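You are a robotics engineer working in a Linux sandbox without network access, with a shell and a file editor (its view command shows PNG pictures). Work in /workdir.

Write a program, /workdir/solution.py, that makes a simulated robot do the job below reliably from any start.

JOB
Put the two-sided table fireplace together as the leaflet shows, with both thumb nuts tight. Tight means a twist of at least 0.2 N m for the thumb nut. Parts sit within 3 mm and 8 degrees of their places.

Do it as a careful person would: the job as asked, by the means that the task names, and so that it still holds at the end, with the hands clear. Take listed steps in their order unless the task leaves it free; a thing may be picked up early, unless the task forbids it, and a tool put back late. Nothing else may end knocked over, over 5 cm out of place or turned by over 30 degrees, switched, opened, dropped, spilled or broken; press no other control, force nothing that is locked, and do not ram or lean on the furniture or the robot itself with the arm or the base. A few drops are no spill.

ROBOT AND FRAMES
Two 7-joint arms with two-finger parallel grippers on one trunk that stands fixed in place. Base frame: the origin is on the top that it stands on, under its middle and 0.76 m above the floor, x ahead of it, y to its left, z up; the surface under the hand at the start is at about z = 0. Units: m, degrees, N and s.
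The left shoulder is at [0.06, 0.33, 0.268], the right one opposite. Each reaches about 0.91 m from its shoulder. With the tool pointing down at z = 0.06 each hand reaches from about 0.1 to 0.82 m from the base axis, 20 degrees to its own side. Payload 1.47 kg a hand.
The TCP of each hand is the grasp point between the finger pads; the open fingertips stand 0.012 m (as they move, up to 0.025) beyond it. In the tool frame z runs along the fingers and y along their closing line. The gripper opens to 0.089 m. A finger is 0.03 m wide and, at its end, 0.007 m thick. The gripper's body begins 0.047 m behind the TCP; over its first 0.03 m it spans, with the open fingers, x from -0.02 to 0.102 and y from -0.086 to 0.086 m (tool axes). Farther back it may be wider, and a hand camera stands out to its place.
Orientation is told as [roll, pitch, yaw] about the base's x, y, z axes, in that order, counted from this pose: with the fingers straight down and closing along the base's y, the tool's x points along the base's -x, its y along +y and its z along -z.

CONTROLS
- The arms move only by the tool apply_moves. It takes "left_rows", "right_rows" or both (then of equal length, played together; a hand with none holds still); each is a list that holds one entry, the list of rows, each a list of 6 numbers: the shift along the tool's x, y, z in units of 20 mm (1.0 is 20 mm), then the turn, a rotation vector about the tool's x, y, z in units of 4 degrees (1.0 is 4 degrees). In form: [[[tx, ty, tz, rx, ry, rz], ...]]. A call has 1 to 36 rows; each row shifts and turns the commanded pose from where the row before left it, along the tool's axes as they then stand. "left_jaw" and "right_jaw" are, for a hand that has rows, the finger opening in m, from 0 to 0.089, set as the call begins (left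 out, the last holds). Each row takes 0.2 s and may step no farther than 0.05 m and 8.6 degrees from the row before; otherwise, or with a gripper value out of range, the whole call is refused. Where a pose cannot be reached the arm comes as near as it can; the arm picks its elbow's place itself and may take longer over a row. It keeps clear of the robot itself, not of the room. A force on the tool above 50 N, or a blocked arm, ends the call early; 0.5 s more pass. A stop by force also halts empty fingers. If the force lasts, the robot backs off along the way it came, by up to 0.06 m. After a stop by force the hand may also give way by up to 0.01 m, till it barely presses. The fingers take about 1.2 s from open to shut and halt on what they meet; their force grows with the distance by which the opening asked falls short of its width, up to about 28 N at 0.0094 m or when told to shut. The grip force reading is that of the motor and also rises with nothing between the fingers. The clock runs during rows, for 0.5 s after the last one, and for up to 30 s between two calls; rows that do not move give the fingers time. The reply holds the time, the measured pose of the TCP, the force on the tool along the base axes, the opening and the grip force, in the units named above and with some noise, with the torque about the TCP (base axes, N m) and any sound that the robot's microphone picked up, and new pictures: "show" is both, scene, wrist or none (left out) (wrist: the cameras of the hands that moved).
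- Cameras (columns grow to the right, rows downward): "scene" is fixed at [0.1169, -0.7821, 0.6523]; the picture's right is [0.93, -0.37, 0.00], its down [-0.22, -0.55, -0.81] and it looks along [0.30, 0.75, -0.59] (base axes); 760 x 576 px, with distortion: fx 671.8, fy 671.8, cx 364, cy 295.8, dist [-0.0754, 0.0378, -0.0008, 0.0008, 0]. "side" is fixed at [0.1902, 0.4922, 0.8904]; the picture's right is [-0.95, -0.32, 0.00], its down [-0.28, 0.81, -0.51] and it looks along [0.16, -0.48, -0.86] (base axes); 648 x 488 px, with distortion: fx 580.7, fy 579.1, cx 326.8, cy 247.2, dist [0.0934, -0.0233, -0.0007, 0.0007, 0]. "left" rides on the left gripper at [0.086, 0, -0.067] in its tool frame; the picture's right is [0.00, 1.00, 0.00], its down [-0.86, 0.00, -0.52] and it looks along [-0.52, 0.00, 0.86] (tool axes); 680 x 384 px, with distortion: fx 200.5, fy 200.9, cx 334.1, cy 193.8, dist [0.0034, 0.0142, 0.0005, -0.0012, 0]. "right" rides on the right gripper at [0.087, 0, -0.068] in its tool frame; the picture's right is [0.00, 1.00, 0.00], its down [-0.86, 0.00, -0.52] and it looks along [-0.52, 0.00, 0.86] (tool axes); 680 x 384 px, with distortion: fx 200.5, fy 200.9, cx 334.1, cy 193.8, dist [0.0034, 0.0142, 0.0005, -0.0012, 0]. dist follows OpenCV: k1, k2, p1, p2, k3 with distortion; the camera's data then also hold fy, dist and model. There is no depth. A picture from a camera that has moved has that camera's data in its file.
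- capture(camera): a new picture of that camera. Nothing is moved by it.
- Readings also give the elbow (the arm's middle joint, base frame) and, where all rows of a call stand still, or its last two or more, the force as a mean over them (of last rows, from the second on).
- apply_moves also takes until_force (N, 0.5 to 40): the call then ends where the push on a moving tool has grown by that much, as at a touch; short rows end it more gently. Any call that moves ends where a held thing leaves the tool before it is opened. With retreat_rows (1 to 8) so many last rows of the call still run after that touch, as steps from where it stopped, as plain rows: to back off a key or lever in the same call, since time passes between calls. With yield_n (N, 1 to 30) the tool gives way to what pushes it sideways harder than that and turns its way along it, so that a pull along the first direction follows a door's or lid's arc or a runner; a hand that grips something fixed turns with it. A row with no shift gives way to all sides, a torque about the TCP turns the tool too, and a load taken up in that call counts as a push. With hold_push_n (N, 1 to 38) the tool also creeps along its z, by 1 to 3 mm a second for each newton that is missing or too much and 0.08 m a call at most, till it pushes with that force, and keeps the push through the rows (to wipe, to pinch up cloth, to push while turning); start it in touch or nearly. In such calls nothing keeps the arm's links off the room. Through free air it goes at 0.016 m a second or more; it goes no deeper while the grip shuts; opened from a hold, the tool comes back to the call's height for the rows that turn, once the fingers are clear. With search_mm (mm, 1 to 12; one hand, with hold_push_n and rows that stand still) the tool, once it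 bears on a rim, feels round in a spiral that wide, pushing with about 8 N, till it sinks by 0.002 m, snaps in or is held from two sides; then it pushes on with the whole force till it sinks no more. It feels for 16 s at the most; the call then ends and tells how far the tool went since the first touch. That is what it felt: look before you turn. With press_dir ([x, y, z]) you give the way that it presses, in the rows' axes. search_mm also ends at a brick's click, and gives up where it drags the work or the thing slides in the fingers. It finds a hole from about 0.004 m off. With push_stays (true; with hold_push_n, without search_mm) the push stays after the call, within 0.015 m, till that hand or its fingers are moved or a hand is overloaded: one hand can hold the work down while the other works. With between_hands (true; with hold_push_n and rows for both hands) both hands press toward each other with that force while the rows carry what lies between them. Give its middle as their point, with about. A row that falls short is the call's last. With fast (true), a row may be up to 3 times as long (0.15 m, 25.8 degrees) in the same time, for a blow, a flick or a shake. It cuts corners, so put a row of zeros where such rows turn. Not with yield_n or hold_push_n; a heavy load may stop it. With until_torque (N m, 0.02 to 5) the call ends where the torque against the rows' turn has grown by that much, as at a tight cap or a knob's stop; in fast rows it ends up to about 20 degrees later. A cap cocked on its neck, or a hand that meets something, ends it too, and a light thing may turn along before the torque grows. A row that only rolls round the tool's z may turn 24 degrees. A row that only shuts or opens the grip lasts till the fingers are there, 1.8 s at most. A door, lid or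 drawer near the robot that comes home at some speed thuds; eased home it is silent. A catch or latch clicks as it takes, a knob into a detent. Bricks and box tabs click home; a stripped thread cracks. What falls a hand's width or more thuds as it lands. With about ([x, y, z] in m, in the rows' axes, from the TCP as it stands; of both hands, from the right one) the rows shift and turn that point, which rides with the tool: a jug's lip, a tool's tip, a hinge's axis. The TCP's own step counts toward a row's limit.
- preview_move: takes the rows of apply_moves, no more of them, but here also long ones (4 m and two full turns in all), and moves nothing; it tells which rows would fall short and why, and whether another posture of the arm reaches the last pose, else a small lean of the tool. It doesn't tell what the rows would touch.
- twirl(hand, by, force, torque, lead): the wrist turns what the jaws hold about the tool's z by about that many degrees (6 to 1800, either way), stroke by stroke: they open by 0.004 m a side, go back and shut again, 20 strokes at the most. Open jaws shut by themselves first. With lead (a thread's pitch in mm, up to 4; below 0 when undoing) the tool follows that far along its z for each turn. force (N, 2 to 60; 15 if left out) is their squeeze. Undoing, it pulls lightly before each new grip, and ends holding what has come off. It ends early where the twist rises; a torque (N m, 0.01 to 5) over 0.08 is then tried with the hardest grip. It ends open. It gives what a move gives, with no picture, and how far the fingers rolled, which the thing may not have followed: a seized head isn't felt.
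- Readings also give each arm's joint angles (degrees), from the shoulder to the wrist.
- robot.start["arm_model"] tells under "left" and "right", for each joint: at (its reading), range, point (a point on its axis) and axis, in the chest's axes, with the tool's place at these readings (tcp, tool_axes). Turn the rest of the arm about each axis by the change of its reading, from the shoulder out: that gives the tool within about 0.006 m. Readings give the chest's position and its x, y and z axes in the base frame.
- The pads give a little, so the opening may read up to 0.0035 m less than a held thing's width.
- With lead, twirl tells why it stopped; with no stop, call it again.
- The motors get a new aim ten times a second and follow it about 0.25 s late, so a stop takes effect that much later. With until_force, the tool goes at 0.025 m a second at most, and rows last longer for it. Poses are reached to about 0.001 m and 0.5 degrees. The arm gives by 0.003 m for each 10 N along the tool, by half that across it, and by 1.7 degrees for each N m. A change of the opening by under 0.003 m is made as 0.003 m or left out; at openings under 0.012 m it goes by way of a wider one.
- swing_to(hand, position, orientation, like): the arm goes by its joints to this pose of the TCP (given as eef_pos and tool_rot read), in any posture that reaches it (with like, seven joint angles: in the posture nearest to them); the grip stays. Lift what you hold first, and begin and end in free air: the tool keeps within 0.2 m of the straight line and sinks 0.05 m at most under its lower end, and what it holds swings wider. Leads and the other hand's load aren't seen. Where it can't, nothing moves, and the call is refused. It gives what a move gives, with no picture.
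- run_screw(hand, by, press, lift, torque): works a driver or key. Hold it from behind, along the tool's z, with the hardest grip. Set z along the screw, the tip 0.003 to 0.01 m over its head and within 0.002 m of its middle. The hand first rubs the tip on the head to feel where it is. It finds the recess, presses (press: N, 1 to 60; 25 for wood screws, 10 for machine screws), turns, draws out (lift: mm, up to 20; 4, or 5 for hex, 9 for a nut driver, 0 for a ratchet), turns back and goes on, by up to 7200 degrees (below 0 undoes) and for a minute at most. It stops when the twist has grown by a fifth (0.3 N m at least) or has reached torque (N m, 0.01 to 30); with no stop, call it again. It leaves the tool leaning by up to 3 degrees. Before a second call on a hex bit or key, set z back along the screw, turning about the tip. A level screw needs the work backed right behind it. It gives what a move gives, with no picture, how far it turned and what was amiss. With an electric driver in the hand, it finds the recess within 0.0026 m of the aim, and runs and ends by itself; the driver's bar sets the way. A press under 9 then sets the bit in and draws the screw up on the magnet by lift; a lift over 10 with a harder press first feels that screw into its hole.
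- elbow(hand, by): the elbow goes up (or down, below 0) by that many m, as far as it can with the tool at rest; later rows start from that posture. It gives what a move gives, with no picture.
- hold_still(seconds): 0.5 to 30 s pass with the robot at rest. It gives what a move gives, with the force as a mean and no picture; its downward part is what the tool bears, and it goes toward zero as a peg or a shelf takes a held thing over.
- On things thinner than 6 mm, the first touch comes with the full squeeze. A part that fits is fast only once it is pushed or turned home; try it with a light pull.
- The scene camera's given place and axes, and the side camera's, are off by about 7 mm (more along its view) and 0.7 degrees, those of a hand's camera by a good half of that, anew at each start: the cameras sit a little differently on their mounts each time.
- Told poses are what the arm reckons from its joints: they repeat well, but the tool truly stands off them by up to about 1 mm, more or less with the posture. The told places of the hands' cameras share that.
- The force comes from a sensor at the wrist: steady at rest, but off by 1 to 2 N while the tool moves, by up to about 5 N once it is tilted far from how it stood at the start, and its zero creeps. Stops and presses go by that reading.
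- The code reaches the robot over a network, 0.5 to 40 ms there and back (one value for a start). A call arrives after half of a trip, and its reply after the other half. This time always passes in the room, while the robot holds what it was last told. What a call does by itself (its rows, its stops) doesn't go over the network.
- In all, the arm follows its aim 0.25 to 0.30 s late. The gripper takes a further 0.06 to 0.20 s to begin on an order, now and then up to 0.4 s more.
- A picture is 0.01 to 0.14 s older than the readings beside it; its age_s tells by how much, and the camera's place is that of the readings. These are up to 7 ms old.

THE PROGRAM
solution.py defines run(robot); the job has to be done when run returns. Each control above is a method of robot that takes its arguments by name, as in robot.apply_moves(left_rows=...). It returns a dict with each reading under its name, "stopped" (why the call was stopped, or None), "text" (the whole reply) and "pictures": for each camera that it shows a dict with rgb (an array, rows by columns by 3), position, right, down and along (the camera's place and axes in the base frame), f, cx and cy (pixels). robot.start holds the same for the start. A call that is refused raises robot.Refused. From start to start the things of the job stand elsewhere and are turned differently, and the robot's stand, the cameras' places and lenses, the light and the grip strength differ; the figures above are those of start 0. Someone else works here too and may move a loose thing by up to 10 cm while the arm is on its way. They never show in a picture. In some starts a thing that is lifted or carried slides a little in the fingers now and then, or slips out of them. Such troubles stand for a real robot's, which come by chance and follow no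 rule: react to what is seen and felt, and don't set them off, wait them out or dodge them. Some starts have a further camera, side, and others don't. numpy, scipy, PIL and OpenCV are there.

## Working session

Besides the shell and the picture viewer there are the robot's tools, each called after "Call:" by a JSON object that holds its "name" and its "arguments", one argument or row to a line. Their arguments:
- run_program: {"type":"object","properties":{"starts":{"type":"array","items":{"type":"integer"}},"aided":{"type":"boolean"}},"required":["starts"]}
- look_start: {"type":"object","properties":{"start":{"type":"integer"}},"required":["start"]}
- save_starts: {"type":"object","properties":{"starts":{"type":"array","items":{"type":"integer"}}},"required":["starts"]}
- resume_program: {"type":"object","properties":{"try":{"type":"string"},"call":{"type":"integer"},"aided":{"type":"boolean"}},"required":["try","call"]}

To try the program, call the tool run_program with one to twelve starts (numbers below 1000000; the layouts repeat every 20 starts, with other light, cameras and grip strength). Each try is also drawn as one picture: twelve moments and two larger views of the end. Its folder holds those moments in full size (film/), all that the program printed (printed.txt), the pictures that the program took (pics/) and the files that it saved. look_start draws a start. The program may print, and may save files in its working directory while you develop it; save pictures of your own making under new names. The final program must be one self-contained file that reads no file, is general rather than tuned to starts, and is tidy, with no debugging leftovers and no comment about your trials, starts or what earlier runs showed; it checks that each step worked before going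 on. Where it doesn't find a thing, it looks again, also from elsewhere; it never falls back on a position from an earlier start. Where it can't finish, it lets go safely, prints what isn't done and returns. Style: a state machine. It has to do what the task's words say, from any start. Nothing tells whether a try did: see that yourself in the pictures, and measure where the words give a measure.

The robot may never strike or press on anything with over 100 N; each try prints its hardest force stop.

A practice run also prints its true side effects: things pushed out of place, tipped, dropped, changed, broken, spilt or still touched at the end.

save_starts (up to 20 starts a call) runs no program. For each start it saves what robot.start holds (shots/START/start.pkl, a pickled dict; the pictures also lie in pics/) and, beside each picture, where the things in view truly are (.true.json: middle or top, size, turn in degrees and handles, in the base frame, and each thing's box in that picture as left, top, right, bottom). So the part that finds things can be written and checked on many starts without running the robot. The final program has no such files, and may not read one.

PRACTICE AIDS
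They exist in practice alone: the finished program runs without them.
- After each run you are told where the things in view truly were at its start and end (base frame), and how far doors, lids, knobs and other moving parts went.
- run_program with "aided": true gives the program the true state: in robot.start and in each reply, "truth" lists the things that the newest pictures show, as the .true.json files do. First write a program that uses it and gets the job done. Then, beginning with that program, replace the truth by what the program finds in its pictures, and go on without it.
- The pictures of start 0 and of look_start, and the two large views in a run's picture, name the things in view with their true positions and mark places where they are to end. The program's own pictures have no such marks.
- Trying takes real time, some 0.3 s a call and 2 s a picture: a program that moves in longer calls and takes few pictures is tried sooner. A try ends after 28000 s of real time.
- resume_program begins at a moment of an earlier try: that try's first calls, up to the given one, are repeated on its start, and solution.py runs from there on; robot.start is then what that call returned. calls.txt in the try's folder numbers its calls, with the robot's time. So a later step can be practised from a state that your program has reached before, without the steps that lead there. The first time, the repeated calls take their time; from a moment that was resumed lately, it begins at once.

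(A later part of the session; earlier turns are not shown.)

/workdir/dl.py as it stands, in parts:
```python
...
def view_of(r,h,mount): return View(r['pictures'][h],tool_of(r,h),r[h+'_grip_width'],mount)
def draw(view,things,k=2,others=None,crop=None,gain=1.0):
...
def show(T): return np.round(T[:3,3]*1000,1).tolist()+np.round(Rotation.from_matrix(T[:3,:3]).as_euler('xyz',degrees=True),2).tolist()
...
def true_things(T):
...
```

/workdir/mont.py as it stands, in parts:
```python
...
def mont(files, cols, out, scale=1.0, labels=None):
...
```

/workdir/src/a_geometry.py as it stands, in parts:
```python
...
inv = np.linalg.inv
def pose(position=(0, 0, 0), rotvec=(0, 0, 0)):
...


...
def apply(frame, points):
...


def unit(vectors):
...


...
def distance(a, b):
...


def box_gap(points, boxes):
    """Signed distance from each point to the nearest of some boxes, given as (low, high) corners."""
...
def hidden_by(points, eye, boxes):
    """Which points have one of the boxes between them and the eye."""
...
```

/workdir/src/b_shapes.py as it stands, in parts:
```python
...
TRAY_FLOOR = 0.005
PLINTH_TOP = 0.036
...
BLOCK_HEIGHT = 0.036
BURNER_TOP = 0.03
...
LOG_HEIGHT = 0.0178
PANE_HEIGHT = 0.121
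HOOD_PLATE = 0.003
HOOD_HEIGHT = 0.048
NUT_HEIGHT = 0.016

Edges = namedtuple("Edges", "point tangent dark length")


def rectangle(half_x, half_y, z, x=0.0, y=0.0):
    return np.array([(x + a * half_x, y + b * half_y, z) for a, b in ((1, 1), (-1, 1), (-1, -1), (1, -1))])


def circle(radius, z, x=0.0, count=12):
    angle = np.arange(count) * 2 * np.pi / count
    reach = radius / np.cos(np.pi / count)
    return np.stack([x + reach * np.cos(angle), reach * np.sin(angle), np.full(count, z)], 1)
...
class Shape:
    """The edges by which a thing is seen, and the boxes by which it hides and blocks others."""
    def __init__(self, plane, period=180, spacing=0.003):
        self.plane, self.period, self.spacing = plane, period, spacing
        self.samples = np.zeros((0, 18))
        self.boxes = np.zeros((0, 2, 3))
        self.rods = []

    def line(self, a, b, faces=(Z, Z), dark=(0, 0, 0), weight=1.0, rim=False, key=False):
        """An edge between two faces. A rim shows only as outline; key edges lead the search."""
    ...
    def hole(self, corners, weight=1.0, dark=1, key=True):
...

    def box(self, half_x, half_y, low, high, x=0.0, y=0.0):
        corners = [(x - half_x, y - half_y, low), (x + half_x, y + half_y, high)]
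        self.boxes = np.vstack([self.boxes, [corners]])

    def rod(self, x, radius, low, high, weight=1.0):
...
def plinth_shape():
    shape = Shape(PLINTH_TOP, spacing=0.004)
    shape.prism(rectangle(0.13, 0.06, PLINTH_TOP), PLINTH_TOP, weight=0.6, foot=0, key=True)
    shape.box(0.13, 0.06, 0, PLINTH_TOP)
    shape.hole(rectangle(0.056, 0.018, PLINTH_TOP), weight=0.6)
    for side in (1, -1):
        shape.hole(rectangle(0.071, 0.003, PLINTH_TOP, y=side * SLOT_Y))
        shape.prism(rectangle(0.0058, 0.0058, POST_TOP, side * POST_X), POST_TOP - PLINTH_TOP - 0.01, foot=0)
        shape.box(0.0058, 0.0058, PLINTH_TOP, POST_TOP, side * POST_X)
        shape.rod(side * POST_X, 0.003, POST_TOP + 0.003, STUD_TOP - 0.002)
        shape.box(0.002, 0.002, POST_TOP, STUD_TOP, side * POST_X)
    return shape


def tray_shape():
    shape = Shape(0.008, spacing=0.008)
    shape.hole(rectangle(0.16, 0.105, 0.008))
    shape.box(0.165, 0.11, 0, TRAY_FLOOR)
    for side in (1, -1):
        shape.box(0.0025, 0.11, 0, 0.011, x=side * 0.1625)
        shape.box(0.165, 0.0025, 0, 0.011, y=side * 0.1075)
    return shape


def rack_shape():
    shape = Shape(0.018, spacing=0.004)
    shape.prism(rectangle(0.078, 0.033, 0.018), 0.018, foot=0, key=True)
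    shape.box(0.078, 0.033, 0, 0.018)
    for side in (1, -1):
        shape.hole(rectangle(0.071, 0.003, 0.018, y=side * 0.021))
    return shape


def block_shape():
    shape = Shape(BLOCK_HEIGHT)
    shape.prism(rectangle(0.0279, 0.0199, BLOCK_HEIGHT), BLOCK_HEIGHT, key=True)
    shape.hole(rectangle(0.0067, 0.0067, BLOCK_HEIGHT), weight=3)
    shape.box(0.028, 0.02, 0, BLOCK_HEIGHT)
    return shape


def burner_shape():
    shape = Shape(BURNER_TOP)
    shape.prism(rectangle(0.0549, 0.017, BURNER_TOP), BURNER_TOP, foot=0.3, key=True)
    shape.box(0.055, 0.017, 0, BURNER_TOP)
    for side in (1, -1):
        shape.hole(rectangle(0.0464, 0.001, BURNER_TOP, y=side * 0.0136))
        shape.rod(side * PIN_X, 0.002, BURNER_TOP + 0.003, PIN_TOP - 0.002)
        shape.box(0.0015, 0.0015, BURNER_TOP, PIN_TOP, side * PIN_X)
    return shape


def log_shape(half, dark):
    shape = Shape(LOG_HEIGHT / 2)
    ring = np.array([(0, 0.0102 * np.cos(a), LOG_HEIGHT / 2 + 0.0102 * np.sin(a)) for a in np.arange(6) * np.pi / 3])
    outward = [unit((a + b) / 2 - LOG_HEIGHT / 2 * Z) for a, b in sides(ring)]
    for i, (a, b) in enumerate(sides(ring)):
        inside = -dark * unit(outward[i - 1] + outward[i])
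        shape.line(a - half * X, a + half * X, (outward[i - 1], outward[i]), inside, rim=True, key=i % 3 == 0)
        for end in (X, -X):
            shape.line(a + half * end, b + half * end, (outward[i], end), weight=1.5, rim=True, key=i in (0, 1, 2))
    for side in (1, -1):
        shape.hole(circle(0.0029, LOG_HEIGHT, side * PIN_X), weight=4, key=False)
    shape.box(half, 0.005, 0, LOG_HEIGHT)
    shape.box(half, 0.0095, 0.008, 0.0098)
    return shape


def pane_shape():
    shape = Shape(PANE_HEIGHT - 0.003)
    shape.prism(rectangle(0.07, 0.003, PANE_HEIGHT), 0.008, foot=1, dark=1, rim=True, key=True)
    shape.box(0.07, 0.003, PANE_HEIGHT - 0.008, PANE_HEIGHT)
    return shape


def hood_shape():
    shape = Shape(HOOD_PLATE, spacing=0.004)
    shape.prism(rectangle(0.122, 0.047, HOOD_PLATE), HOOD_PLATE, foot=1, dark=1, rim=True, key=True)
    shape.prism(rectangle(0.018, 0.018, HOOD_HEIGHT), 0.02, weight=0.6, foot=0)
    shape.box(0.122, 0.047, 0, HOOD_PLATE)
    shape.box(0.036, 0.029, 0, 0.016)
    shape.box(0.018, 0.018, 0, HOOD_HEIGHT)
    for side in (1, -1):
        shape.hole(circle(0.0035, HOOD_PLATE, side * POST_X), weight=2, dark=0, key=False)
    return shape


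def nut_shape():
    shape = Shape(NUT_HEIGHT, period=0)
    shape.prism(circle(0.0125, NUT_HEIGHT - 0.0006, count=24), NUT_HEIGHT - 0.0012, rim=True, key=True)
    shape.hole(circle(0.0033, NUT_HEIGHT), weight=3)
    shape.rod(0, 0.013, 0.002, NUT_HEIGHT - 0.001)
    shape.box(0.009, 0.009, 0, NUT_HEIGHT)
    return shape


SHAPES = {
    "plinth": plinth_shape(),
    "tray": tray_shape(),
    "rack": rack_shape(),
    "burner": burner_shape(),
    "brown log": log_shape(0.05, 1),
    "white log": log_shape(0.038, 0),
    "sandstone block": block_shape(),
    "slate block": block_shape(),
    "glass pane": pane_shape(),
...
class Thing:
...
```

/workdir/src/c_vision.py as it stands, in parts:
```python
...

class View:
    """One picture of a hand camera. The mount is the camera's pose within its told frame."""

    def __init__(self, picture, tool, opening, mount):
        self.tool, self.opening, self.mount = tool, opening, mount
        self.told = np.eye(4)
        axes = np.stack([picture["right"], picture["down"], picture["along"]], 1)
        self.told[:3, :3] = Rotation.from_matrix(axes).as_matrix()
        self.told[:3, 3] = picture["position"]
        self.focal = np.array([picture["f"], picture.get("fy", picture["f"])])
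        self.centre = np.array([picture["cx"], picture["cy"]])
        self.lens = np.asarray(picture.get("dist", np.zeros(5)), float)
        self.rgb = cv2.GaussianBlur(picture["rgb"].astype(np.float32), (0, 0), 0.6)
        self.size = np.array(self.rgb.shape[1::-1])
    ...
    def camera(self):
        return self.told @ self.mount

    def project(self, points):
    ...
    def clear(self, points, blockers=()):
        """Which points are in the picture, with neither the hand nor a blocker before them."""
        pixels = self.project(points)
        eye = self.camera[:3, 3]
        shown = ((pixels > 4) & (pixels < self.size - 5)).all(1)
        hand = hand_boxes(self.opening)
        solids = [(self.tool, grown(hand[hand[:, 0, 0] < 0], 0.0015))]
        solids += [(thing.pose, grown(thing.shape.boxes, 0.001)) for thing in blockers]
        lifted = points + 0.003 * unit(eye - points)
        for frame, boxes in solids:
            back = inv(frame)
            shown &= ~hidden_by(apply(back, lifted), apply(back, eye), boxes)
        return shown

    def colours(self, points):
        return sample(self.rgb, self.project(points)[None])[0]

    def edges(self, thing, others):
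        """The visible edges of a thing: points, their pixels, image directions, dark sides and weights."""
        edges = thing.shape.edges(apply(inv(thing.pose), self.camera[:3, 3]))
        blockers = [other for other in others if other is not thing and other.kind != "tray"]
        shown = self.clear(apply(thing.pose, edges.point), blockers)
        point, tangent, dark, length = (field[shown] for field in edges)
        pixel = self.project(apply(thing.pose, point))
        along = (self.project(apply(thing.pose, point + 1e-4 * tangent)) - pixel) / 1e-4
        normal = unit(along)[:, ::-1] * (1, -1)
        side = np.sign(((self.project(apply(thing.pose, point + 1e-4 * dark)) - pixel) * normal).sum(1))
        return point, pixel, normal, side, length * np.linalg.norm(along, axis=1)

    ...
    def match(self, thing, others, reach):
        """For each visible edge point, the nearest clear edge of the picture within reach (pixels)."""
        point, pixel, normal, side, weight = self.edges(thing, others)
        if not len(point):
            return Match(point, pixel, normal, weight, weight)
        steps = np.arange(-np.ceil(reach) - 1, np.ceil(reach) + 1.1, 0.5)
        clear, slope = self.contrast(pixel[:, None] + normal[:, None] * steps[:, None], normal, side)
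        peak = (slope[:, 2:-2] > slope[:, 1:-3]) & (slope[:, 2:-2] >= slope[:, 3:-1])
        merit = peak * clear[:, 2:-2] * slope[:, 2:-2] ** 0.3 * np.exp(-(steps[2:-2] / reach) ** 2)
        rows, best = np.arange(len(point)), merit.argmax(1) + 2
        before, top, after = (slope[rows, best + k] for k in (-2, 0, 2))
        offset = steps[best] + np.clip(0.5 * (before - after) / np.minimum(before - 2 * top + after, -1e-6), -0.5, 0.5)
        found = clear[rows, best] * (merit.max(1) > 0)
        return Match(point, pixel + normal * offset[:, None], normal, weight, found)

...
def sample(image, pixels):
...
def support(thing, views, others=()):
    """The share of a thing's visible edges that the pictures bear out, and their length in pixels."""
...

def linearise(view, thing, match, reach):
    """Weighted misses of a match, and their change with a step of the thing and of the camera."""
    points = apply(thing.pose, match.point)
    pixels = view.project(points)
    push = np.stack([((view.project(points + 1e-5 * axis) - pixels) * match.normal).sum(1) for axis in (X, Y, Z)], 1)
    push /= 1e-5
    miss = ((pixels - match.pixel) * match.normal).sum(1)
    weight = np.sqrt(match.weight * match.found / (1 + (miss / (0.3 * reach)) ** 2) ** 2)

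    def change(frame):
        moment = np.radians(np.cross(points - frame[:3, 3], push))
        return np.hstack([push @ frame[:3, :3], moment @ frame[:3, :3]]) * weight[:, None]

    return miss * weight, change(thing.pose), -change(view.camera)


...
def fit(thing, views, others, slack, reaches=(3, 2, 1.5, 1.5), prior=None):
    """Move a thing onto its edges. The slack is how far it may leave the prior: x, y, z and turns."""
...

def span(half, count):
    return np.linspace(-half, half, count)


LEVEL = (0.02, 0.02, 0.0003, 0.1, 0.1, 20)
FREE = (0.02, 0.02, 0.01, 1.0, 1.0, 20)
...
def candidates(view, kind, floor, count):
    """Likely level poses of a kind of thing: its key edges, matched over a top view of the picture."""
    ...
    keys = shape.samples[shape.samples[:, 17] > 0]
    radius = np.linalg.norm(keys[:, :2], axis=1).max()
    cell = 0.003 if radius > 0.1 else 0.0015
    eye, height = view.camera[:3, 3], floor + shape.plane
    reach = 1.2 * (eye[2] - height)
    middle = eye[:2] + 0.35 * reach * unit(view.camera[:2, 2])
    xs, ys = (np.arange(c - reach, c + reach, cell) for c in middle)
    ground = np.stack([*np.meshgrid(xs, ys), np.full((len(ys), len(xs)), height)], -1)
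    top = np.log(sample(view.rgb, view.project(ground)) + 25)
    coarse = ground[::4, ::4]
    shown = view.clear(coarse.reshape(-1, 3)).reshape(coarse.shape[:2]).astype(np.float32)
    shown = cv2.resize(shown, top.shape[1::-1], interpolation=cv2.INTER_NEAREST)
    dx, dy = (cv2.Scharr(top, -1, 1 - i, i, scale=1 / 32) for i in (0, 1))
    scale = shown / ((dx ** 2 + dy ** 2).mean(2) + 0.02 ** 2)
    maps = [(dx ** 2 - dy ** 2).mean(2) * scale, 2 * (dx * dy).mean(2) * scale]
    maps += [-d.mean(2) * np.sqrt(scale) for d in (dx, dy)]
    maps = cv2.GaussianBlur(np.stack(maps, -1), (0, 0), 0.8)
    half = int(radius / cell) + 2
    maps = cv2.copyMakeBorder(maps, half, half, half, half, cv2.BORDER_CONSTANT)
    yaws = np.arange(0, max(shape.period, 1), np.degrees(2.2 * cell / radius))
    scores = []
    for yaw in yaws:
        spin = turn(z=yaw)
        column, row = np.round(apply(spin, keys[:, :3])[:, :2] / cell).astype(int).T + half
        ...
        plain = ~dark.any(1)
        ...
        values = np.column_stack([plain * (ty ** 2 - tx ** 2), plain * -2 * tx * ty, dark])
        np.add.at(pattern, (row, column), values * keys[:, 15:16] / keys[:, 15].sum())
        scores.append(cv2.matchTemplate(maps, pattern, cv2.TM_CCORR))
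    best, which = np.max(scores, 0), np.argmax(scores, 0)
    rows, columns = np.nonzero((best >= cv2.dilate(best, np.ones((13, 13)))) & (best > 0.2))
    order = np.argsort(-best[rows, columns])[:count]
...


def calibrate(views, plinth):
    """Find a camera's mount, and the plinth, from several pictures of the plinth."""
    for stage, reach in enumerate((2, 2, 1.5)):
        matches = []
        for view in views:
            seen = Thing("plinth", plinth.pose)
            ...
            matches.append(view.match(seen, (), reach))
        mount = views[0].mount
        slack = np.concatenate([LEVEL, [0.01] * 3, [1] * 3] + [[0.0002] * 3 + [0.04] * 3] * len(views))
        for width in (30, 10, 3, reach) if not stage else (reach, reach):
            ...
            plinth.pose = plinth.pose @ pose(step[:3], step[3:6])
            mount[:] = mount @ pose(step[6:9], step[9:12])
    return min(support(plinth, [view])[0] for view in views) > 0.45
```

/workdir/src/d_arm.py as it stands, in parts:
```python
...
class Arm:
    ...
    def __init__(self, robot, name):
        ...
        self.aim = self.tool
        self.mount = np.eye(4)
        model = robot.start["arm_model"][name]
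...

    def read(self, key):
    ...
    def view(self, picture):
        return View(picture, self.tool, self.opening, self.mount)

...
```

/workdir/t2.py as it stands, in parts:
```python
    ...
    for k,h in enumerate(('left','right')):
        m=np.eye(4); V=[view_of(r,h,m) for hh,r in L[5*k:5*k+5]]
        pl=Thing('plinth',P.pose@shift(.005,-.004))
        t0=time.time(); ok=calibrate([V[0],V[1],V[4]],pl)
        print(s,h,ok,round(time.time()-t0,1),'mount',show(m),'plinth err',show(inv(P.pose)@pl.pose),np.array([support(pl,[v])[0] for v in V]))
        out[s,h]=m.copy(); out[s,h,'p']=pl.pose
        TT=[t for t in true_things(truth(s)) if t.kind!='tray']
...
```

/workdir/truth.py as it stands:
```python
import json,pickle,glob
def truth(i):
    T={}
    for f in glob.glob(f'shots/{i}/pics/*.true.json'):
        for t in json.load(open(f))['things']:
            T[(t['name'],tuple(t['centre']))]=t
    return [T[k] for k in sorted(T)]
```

```bash
cd /workdir && python3 - <<'E'
import re
p='src/b_shapes.py'; s=open(p).read()
s=s.replace('''Edges = namedtuple("Edges", "point tangent dark length")
''','''Edges = namedtuple("Edges", "point tangent dark length")


def span(half, count):
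    return np.linspace(-half, half, count)


def patch(xs, ys, zs):
    return np.array(list(itertools.product(xs, ys, zs)))
''')
s=s.replace('''        self.rods = []

''','''        self.solid = np.zeros((0, 3))
        self.rods = []
        self.skin = self.colour = None

    def paint(self, skin, light, warmth):
        """Points of plain surface, and the range of their log brightness and log red to blue against the plinth."""
        self.skin, self.colour = skin, np.array([light, warmth])

''')
s=s.replace('''    def box(self, half_x, half_y, low, high, x=0.0, y=0.0):
        corners = [(x - half_x, y - half_y, low), (x + half_x, y + half_y, high)]
        self.boxes = np.vstack([self.boxes, [corners]])
''','''    def box(self, half_x, half_y, low, high, x=0.0, opaque=True):
        corners = np.array([(x - half_x, -half_y, low), (x + half_x, half_y, high)])
        points = patch(*(np.linspace(a, b, int((b - a) / 0.006) + 2) for a, b in corners.T))
        self.solid = np.vstack([self.solid, points[box_gap(points, corners[None]) > -1e-6]])
        if opaque:
            self.boxes = np.vstack([self.boxes, [corners]])
''')
a=s.index('def tray_shape'); b=s.index('def block_shape')
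s=s[:a]+'''def rack_shape():
    shape = Shape(0.018)
    shape.box(0.08, 0.018, 0, 0.018)
    return shape


'''+s[b:]
s=s.replace('''    shape.box(0.13, 0.06, 0, PLINTH_TOP)
''','''    shape.box(0.13, 0.06, 0, PLINTH_TOP)
    shape.paint(patch(span(0.12, 9), (-0.052, -0.028, 0.028, 0.052), [PLINTH_TOP]), (-0.6, 0.6), (-0.3, 0.3))
''')
s=s.replace('def block_shape():','def block_shape(light, warmth):').replace('''    shape.box(0.028, 0.02, 0, BLOCK_HEIGHT)
''','''    shape.box(0.028, 0.02, 0, BLOCK_HEIGHT)
    shape.paint(patch((-0.022, -0.014, 0.014, 0.022), span(0.014, 3), [BLOCK_HEIGHT]), light, warmth)
''')
s=s.replace('''    shape.box(0.055, 0.017, 0, BURNER_TOP)
''','''    shape.box(0.055, 0.017, 0, BURNER_TOP)
    shape.paint(patch(span(0.048, 7), span(0.008, 3), [BURNER_TOP]), (-0.6, 1.0), (-0.1, 0.25))
''')
s=s.replace('def log_shape(half, dark):','def log_shape(half, dark, light, warmth):').replace('''    shape.box(half, 0.005, 0, LOG_HEIGHT)
    shape.box(half, 0.0095, 0.008, 0.0098)
''','''    shape.box(half, 0.005, 0, LOG_HEIGHT)
    shape.box(half, 0.0095, 0.008, 0.0098)
    shape.paint(patch((0.005 - half, -0.014, -0.005, 0.005, 0.014, half - 0.005), span(0.003, 3), [LOG_HEIGHT]),
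                light, warmth)
''').replace("weight=4, key=False)","weight=4)")
s=s.replace('''    shape.box(0.07, 0.003, PANE_HEIGHT - 0.008, PANE_HEIGHT)
''','''    shape.box(0.07, 0.003, PANE_HEIGHT - 0.008, PANE_HEIGHT)
    shape.box(0.07, 0.002, 0, PANE_HEIGHT - 0.008, opaque=False)
    shape.paint(patch(span(0.065, 14), [0], [PANE_HEIGHT - 0.001]), (-1.1, -0.35), (-0.1, 0.1))
''')
s=s.replace('''    shape.box(0.018, 0.018, 0, HOOD_HEIGHT)
''','''    shape.box(0.018, 0.018, 0, HOOD_HEIGHT)
    shape.paint(patch(span(0.114, 8), span(0.038, 4), [HOOD_PLATE]), (-1.0, -0.3), (-0.12, 0.02))
''')
s=s.replace('''    shape.box(0.009, 0.009, 0, NUT_HEIGHT)
''','''    shape.box(0.009, 0.009, 0, NUT_HEIGHT)
    shape.solid = np.vstack([circle(0.0128, z) for z in span(0.008, 4) + NUT_HEIGHT / 2] + [shape.solid])
    shape.paint(circle(0.008, NUT_HEIGHT), (-0.6, 0.6), (0.6, 1.3))
''')
s=s.replace('''    "tray": tray_shape(),
''','').replace('log_shape(0.05, 1)','log_shape(0.05, 1, (-1.1, -0.4), (0.15, 0.4))').replace('log_shape(0.038, 0)','log_shape(0.038, 0, (0.1, 0.6), (-0.02, 0.11))')
s=s.replace('"sandstone block": block_shape()','"sandstone block": block_shape((-0.3, 0.55), (0.24, 0.48))').replace('"slate block": block_shape()','"slate block": block_shape((-0.7, 0.1), (-0.2, -0.03))')
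open(p,'w').write(s)

p='src/c_vision.py'; s=open(p).read()
s=s.replace('''class View:
    """One picture of a hand camera. The mount is the camera's pose within its told frame."""

    def __init__(self, picture, tool, opening, mount):
        self.tool, self.opening, self.mount = tool, opening, mount
''','''class Optics:
    """What is learnt about a hand camera: its pose within its told frame, and how it shows the grey plinth."""

    def __init__(self):
        self.mount, self.grey = np.eye(4), np.full(3, 120.0)


class View:
    """One picture of a hand camera."""

    def __init__(self, picture, tool, opening, optics):
        self.tool, self.opening, self.optics = tool, opening, optics
''').replace("self.told @ self.mount","self.told @ self.optics.mount")
s=s.replace('''    def edges(self, thing, others):
''','''    def likeness(self, shape, colours):
        """How well colours suit a shape, from 0 to 1."""
        tone = np.log((colours + 1) / self.optics.grey)
        values = np.stack([tone.mean(-1), tone[..., 0] - tone[..., 2]], -1)
        excess = np.maximum(np.maximum(shape.colour[:, 0] - values, values - shape.colour[:, 1]), 0)
        return np.exp(-((excess / (0.2, 0.06)) ** 2).sum(-1))

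    def edges(self, thing, others):
''',1)
s=s.replace('''        blockers = [other for other in others if other is not thing and other.kind != "tray"]
        shown = self.clear(apply(thing.pose, edges.point), blockers)
''','''        shown = self.clear(apply(thing.pose, edges.point), [other for other in others if other is not thing])
''')
s=s.replace('''        lifted = points + 0.003 * unit(eye - points)
        for frame, boxes in solids:
            back = inv(frame)
            shown &= ~hidden_by(apply(back, lifted), apply(back, eye), boxes)
''','''        lifted = points + 0.003 * unit(eye - points)
        for frame, boxes in solids:
            back = inv(frame)
            local, source = apply(back, lifted), apply(back, eye)
            behind = hidden_by(local, source, np.array([[boxes[:, 0].min(0), boxes[:, 1].max(0)]]))
            if behind.any():
                shown[behind] &= ~hidden_by(local[behind], source, boxes)
''')
s=s.replace('''def span(half, count):
    return np.linspace(-half, half, count)


''','')
s=s.replace('''def linearise(''','''def tint(thing, views, others=()):
    """How well the colour of a thing's visible surface suits its kind, from 0 to 1."""
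    skin, marks = apply(thing.pose, thing.shape.skin), []
    for view in views:
        shown = view.clear(skin, [other for other in others if other is not thing])
        if shown.sum() > 3:
            marks.append(view.likeness(thing.shape, np.median(view.colours(skin[shown]), 0)))
    return np.mean(marks) if marks else 0.5


def merit(thing, views, others=()):
    """How surely the pictures show a thing at its pose, from 0 to 1."""
    return support(thing, views, others)[0] * (0.4 + 0.6 * tint(thing, views, others))


def linearise(''',1).replace("merit = peak","worth = peak").replace("merit.argmax","worth.argmax").replace("(merit.max(1)","(worth.max(1)")
s=s.replace('''    top = np.log(sample(view.rgb, view.project(ground)) + 25)
''','''    colours = sample(view.rgb, view.project(ground))
    top = np.log(colours + 25)
''').replace('''    maps = cv2.copyMakeBorder(maps, half, half, half, half, cv2.BORDER_CONSTANT)
''','''    suits = view.likeness(shape, cv2.GaussianBlur(colours, (0, 0), 1)).astype(np.float32)
    maps, suits = (cv2.copyMakeBorder(m, half, half, half, half, cv2.BORDER_CONSTANT) for m in (maps, suits))
    lengthwise = np.abs(keys[:, 3]) > 0.99
    weight = keys[:, 15] / np.sqrt(np.where(lengthwise, keys[lengthwise, 15].sum(), keys[~lengthwise, 15].sum()))
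''').replace('''        np.add.at(pattern, (row, column), values * keys[:, 15:16] / keys[:, 15].sum())
        scores.append(cv2.matchTemplate(maps, pattern, cv2.TM_CCORR))
''','''        np.add.at(pattern, (row, column), values * weight[:, None] / weight.sum())
        column, row = np.round(apply(spin, shape.skin)[:, :2] / cell).astype(int).T + half
        skin = np.zeros(pattern.shape[:2], np.float32)
        np.add.at(skin, (row, column), 1 / len(row))
        painted = cv2.matchTemplate(suits, skin, cv2.TM_CCORR)
        scores.append(cv2.matchTemplate(maps, pattern, cv2.TM_CCORR) * (0.2 + 0.8 * painted ** 2))
''').replace("(best > 0.2)","(best > 0.12)")
s=s.replace("        mount = views[0].mount\n","").replace("            mount[:] = mount @ pose(step[6:9], step[9:12])\n","            optics.mount = optics.mount @ pose(step[6:9], step[9:12])\n")
s=s.replace('''    for stage, reach in enumerate((2, 2, 1.5)):
''','''    optics = views[0].optics
    for stage, reach in enumerate((2, 2, 1.5)):
''').replace('''    return min(support(plinth''','''    optics.grey = np.median(np.vstack([view.colours(apply(plinth.pose, plinth.shape.skin)) for view in views]), 0)
    return min(support(plinth''').replace("Find a camera's mount, and the plinth,","Find a camera's optics, and the plinth,")
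open(p,'w').write(s)
p='src/d_arm.py'; s=open(p).read()
s=s.replace("self.mount = np.eye(4)","self.optics = Optics()").replace("self.opening, self.mount)","self.opening, self.optics)")
open(p,'w').write(s)
E
sed -i 's/m=np.eye(4); V=/m=Optics(); V=/; s/show(m),/show(m.mount),/; s/out\[s,h\]=m.copy()/out[s,h]=m/' t2.py && python3 t2.py | cut -c1-130 && cat > t3.py <<'E'
exec(open('dl.py').read())
from truth import truth
M=pickle.load(open('v/mounts.pkl','rb'))
for s in (1,5,10,12,17,11):
    L=pickle.load(open(f'runs/004_start{s}/log.pkl','rb'))
    TT=[t for t in true_things(truth(s)) if t.kind not in('tray','plinth')]
    for k,h in enumerate(('left','right')):
        V=[view_of(r,h,M[s,h]) for hh,r in L[5*k:5*k+5]][2:4]
        pl=Thing('plinth',M[s,h,'p'])
        for kind in (('burner','brown log'),('hood','glass pane','white log'))[k]:
            tr=[t for t in TT if t.kind==kind]
            line=''
            for v in V:
                C=candidates(v,kind,TRAY_FLOOR,5)
                line+=' | '
                for c in C:
                    t=Thing(kind,c)
                    fit(t,V,[pl],(.02,.02,.004,.1,.1,20),(4,3,2,1.5))
                    d=min(distance(t.pose,x.pose) for x in tr)
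                    line+=f"{'*' if d<.006 else ''}{int(100*merit(t,V,[pl]))} "
            print(s,kind[:9].ljust(9),line)
E
time python3 t3.py | sort -k2,3
```

```text
1 left True 2.8 mount [-0.2, 5.1, 0.3, -0.1, 0.11, -0.22] plinth err [-0.3, 0.0, -0.0, 0.03, -0.06, -0.19] [0.77 0.82 0.58 0.8  0.
1 right True 2.8 mount [-4.0, 3.6, -4.2, 0.07, -0.29, 0.49] plinth err [1.1, 0.6, -0.0, 0.05, -0.01, -0.08] [0.81 0.84 0.61 0.75 0
5 left True 2.6 mount [5.6, 0.8, -8.4, 0.28, 0.12, -0.07] plinth err [0.8, -0.5, 0.0, -0.06, -0.0, -0.35] [0.82 0.86 0.53 0.46 0.8
5 right True 2.7 mount [5.9, -0.3, -3.2, 0.21, 0.01, 0.72] plinth err [0.5, -0.2, 0.0, -0.01, 0.05, -0.56] [0.8  0.81 0.14 0.15 0.
10 left True 2.8 mount [-3.9, -3.1, -3.1, 0.46, 0.25, -0.74] plinth err [1.0, 0.5, 0.0, 0.15, -0.08, 0.41] [0.83 0.87 0.42 0.3  0.
10 right True 2.8 mount [-0.0, 0.4, -7.1, 0.26, 0.08, 0.13] plinth err [-0.0, -1.0, -0.0, 0.02, -0.04, 0.02] [0.8  0.84 0.63 0.77 
12 left True 2.8 mount [-3.5, -6.9, 7.6, -0.14, -0.26, -0.05] plinth err [0.2, -0.5, -0.0, -0.1, -0.03, -0.23] [0.81 0.84 0.61 0.6
12 right True 2.9 mount [2.9, 5.6, -12.4, -0.24, 0.1, -0.43] plinth err [-0.6, -1.0, 0.0, 0.03, -0.02, -0.18] [0.82 0.86 0.5  0.65
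17 left True 2.8 mount [1.4, -1.6, 3.9, 0.12, -0.03, 0.27] plinth err [0.2, -0.7, 0.0, -0.01, -0.01, -0.14] [0.8  0.8  0.56 0.77 0
17 right True 2.9 mount [-2.9, -0.6, -4.9, 0.41, 0.35, 0.22] plinth err [-0.2, -0.0, 0.0, -0.08, -0.06, -0.21] [0.84 0.86 0.6  0.7
11 left True 2.8 mount [-1.5, -2.7, 2.7, 0.3, 0.32, -0.31] plinth err [-0.3, 0.1, 0.0, -0.03, 0.08, 0.01] [0.79 0.84 0.66 0.81 0.8
11 right True 2.8 mount [-1.9, 2.9, -5.8, 0.07, 0.11, -0.41] plinth err [0.2, -1.3, -0.0, -0.04, 0.08, 0.7] [0.81 0.87 0.21 0.32 0
1 brown log  | *77 7 16 16 23  | *76 12 9 45 31 
10 brown log  | 35 8 23 25 12  | 14 14 *71 32 24 
11 brown log  | *62 20 30 7 12  | *77 8 9 18 31 
12 brown log  | 23 4 12 8 36  | *84 14 14 12 57 
17 brown log  | *76 21 4 23 29  | *76 8 9 13 46 
5 brown log  | *81 22 34 33 15  | *81 35 8 42 42 
1 burner     | *54 36 23 28 20  | 38 34 *54 25 31 
10 burner     | *72 24 28 26 26  | *72 44 39 28 26 
11 burner     | *72 23 21 19 32  | 40 *73 35 5 30 
12 burner     | *76 29 26 31 27  | *76 38 34 36 23 
17 burner     | *54 37 21 21 24  | 36 30 *54 31 27 
5 burner     | *59 25 21 25 21  | 42 *59 38 24 37 
1 glass pan  | *89 *77 67 69 19  | *77 *89 79 6 14 
10 glass pan  | *82 40 68 *74 35  | *82 *74 5 12 7 
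11 glass pan  | *93 *64 44 28 43  | *65 *93 58 27 26 
12 glass pan  | *90 47 48 50 *73  | *73 *90 67 5 5 
17 glass pan  | *90 76 32 31 35  | *90 *83 7 8 19 
5 glass pan  | *89 31 68 28 54  | *89 *74 60 7 6 
1 hood       | 64 51 47 51 43  | 64 51 51 43 35 
10 hood       | *54 47 45 26 20  | *59 47 45 25 24 
11 hood       | *56 39 32 12 14  | 55 46 37 41 17 
12 hood       | *50 53 51 37 14  | *55 53 44 32 39 
17 hood       | *65 53 49 53 14  | *65 53 53 37 28 
5 hood       | 61 49 48 39 40  | 60 48 49 25 33 
1 white log  | *69 30 31 21 22  | 18 9 11 26 24 
10 white log  | *71 21 31 44 23  | 30 12 33 27 0 
11 white log  | *78 24 24 26 25  | *78 11 37 14 15 
12 white log  | *78 36 45 29 26  | 40 11 17 0 38 
17 white log  | *78 34 41 12 31  | *36 17 11 38 33 
5 white log  | *69 28 23 20 22  | *37 13 27 20 27 
real	2m0.219s
user	1m57.666s
sys	0m2.558s
```

```bash
cd /workdir && cat > t6.py <<'E'
exec(open('dl.py').read())
from truth import truth
M=pickle.load(open('v/mounts.pkl','rb'))
ims=[]
for s in (1,12,17):
    L=pickle.load(open(f'runs/004_start{s}/log.pkl','rb'))
    TT=[t for t in true_things(truth(s)) if t.kind not in('tray','plinth')]
    V=[view_of(r,'right',M[s,'right']) for hh,r in L[5:10]][2:4]
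    t=[t for t in TT if t.kind=='hood'][0]; p0=t.pose
    fit(t,V,TT,(.02,.02,.01,.1,.1,20),(4,3,2,1.5)); print(show(p0),show(t.pose),support(t,V,TT))
    ims+=[draw(v,[t],3,TT,640,1.8) for v in V]
mont([ims[i] for i in (0,2,4,1,3,5)],3,'v/m.png')
E
python3 t6.py
```

```text
[340.0, -405.0, 5.0, 0.0, 0.0, 0.0] [340.8, -405.5, 6.4, -0.0, -0.03, -0.19] (np.float64(0.5467243316654499), np.float64(831.2147786112218))
[390.0, -455.0, 5.0, 0.0, 0.0, 0.0] [389.7, -453.8, 6.7, 0.0, 0.02, -0.13] (np.float64(0.5558990566899203), np.float64(844.9890500205471))
[340.0, -355.0, 5.0, 0.0, 0.0, 0.0] [339.9, -353.3, 6.4, 0.01, 0.03, -0.12] (np.float64(0.5724834024274088), np.float64(762.6510396900815))
```

View /workdir/v/m.png

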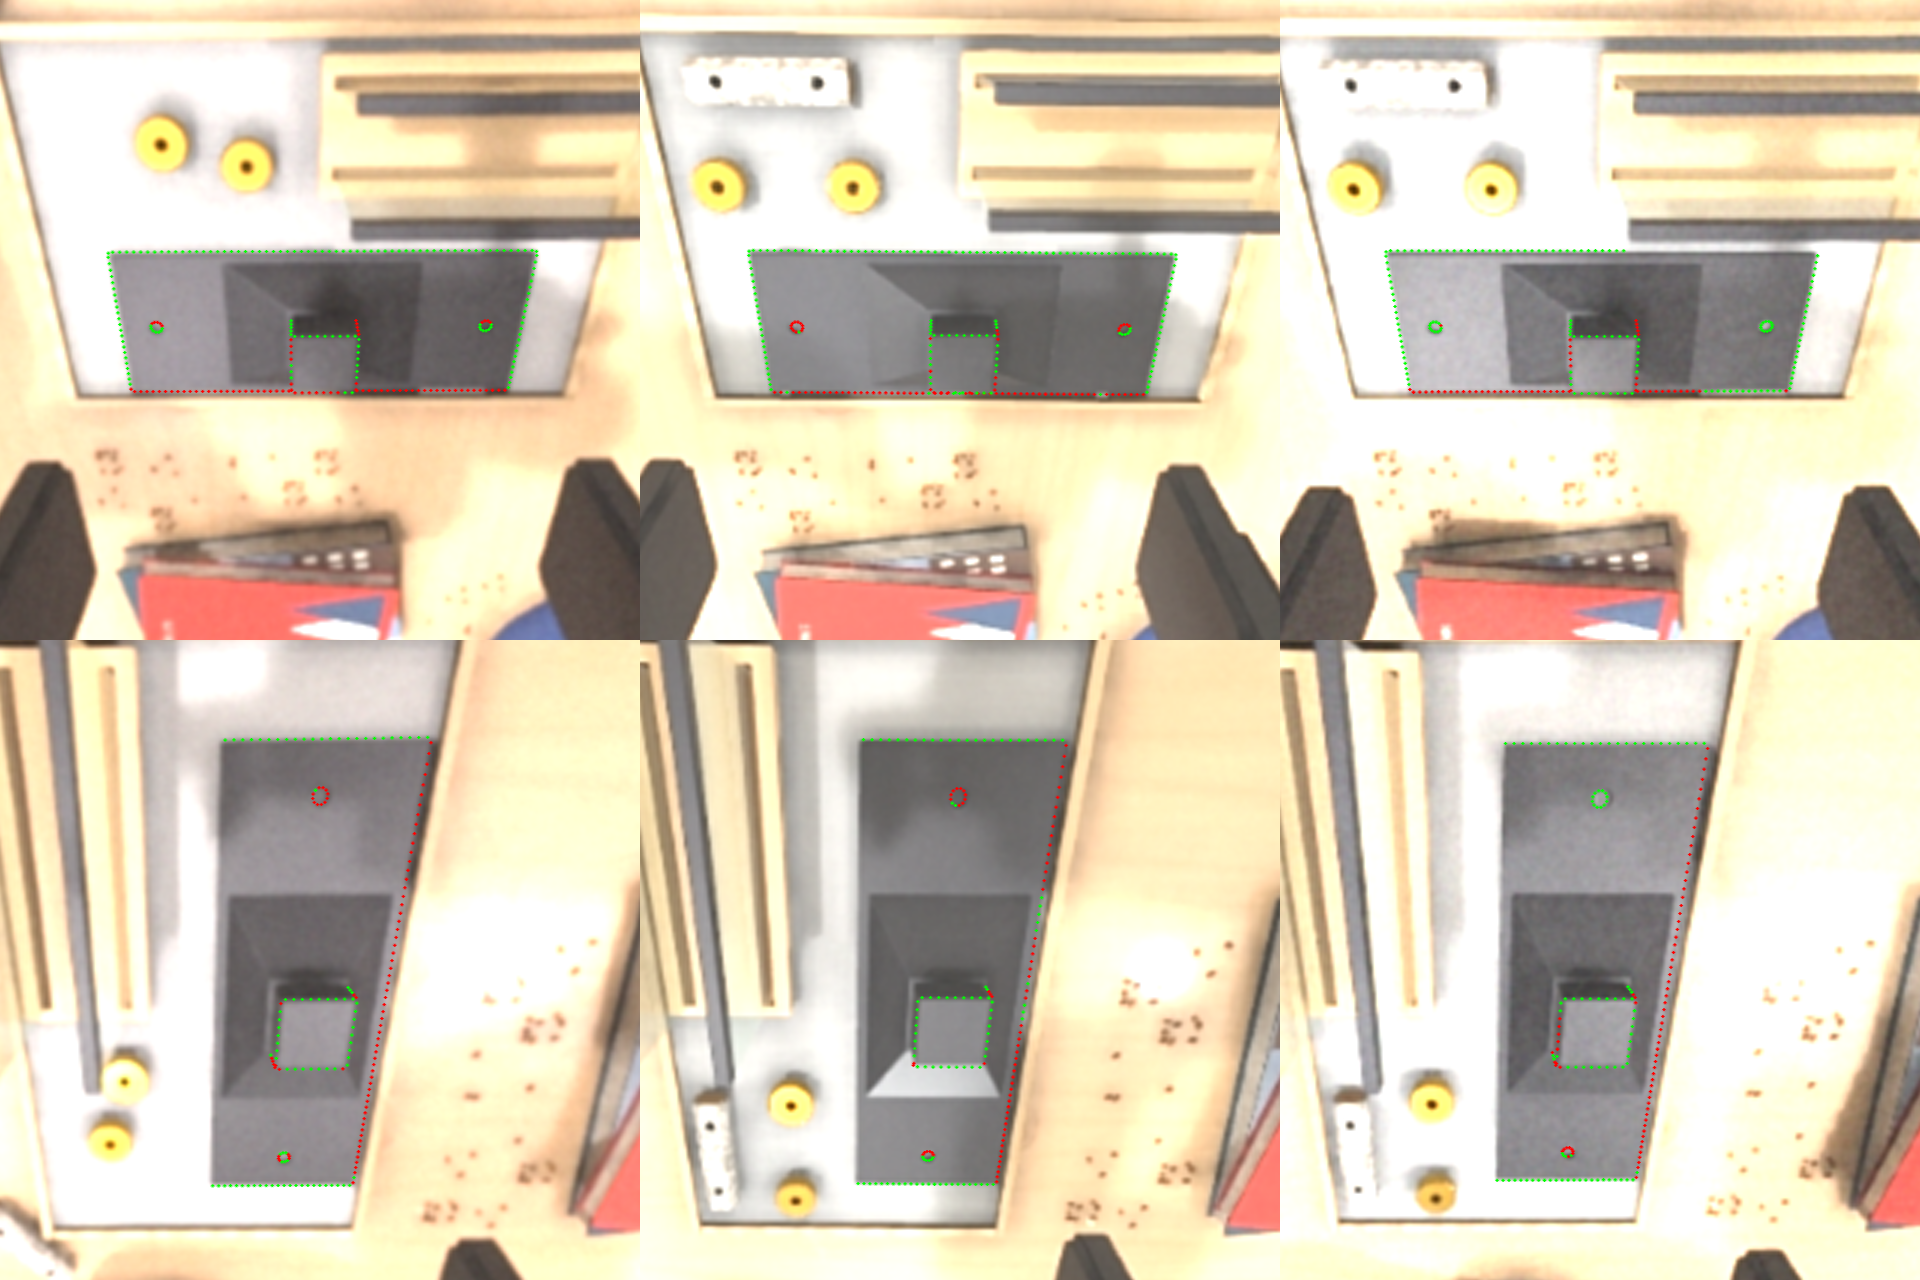

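```bash
cd /workdir
python3 - <<'E'
p='src/b_shapes.py'; s=open(p).read()
s=s.replace("HOOD_PLATE = 0.003","HOOD_PLATE = 0.004")
s=s.replace("0.02, weight=0.6, foot=0)\n","0.02, weight=1.5, foot=0)\n    shape.hole(rectangle(0.056, 0.04, HOOD_PLATE), dark=0)\n")
s=s.replace("HOOD_PLATE, foot=1, dark=1, rim=True, key=True)","HOOD_PLATE, weight=0.7, foot=1, dark=1, rim=True, key=True)")
s=s.replace("weight=2, dark=0, key=False","dark=0, key=False")
open(p,'w').write(s)
E
cat > t6.py <<'E'
exec(open('dl.py').read())
from truth import truth
M=pickle.load(open('v/mounts.pkl','rb'))
D=[]
for s in (1,5,10,11,12,17):
    L=pickle.load(open(f'runs/004_start{s}/log.pkl','rb'))
    TT=[t for t in true_things(truth(s)) if t.kind not in('tray','plinth')]
    V=[view_of(r,'right',M[s,'right']) for hh,r in L[5:10]][2:4]
    t=[t for t in TT if t.kind=='hood'][0]; p0=t.pose
    fit(t,V,TT,(.02,.02,.01,.1,.1,20),(4,3,2,1.5)); print(show(inv(p0)@t.pose),support(t,V,TT)[0]); D.append((t,V,TT))
def scan(mk,vals):
    out=[]
    for x in vals:
        sh=Shape(0); mk(sh,x); sc=0
        for t,V,TT in D:
            u=Thing('hood',t.pose); u.shape=sh; sc+=support(u,V,TT)[0]
        out.append(sc/len(D))
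    print(np.array(vals)*1000,'\n',np.array(out))
scan(lambda s,x:[s.line((k*x,-.03,.004),(k*x,.03,.004)) for k in(1,-1)],np.arange(.052,.062,.001))
scan(lambda s,x:[s.line((-.04,k*x,.004),(.04,k*x,.004)) for k in(1,-1)],np.arange(.035,.044,.001))
scan(lambda s,x:s.hole(rectangle(.018,.018,x),dark=0),np.arange(.044,.053,.001))
scan(lambda s,x:s.hole(rectangle(x,x,.048),dark=0),np.arange(.016,.021,.0005))
E
python3 t6.py
```

```text
[0.6, 0.5, 2.7, 0.01, 0.01, -0.13] 0.559835829287488
[-0.3, -1.0, 1.5, 0.01, -0.04, -0.59] 0.5353968222518707
[0.4, 0.4, 0.4, 0.0, 0.02, 0.13] 0.4572682303905381
[1.3, -0.2, -0.6, -0.01, 0.05, 0.01] 0.5251816561050263
[-0.3, 1.5, 2.1, 0.0, -0.03, -0.14] 0.5645003831228209
[-0.1, 1.9, 1.9, 0.01, -0.03, -0.15] 0.6077225674970538
[52. 53. 54. 55. 56. 57. 58. 59. 60. 61. 62.] 
 [0.06 0.05 0.09 0.22 0.45 0.64 0.61 0.4  0.18 0.08 0.05]
[35. 36. 37. 38. 39. 40. 41. 42. 43.] 
 [0.09 0.08 0.06 0.11 0.29 0.52 0.68 0.64 0.45]
[44. 45. 46. 47. 48. 49. 50. 51. 52.] 
 [0.17 0.28 0.41 0.55 0.57 0.56 0.53 0.49 0.45]
[16.  16.5 17.  17.5 18.  18.5 19.  19.5 20.  20.5 21. ] 
 [0.52 0.61 0.66 0.63 0.57 0.47 0.39 0.3  0.24 0.22 0.19]
```

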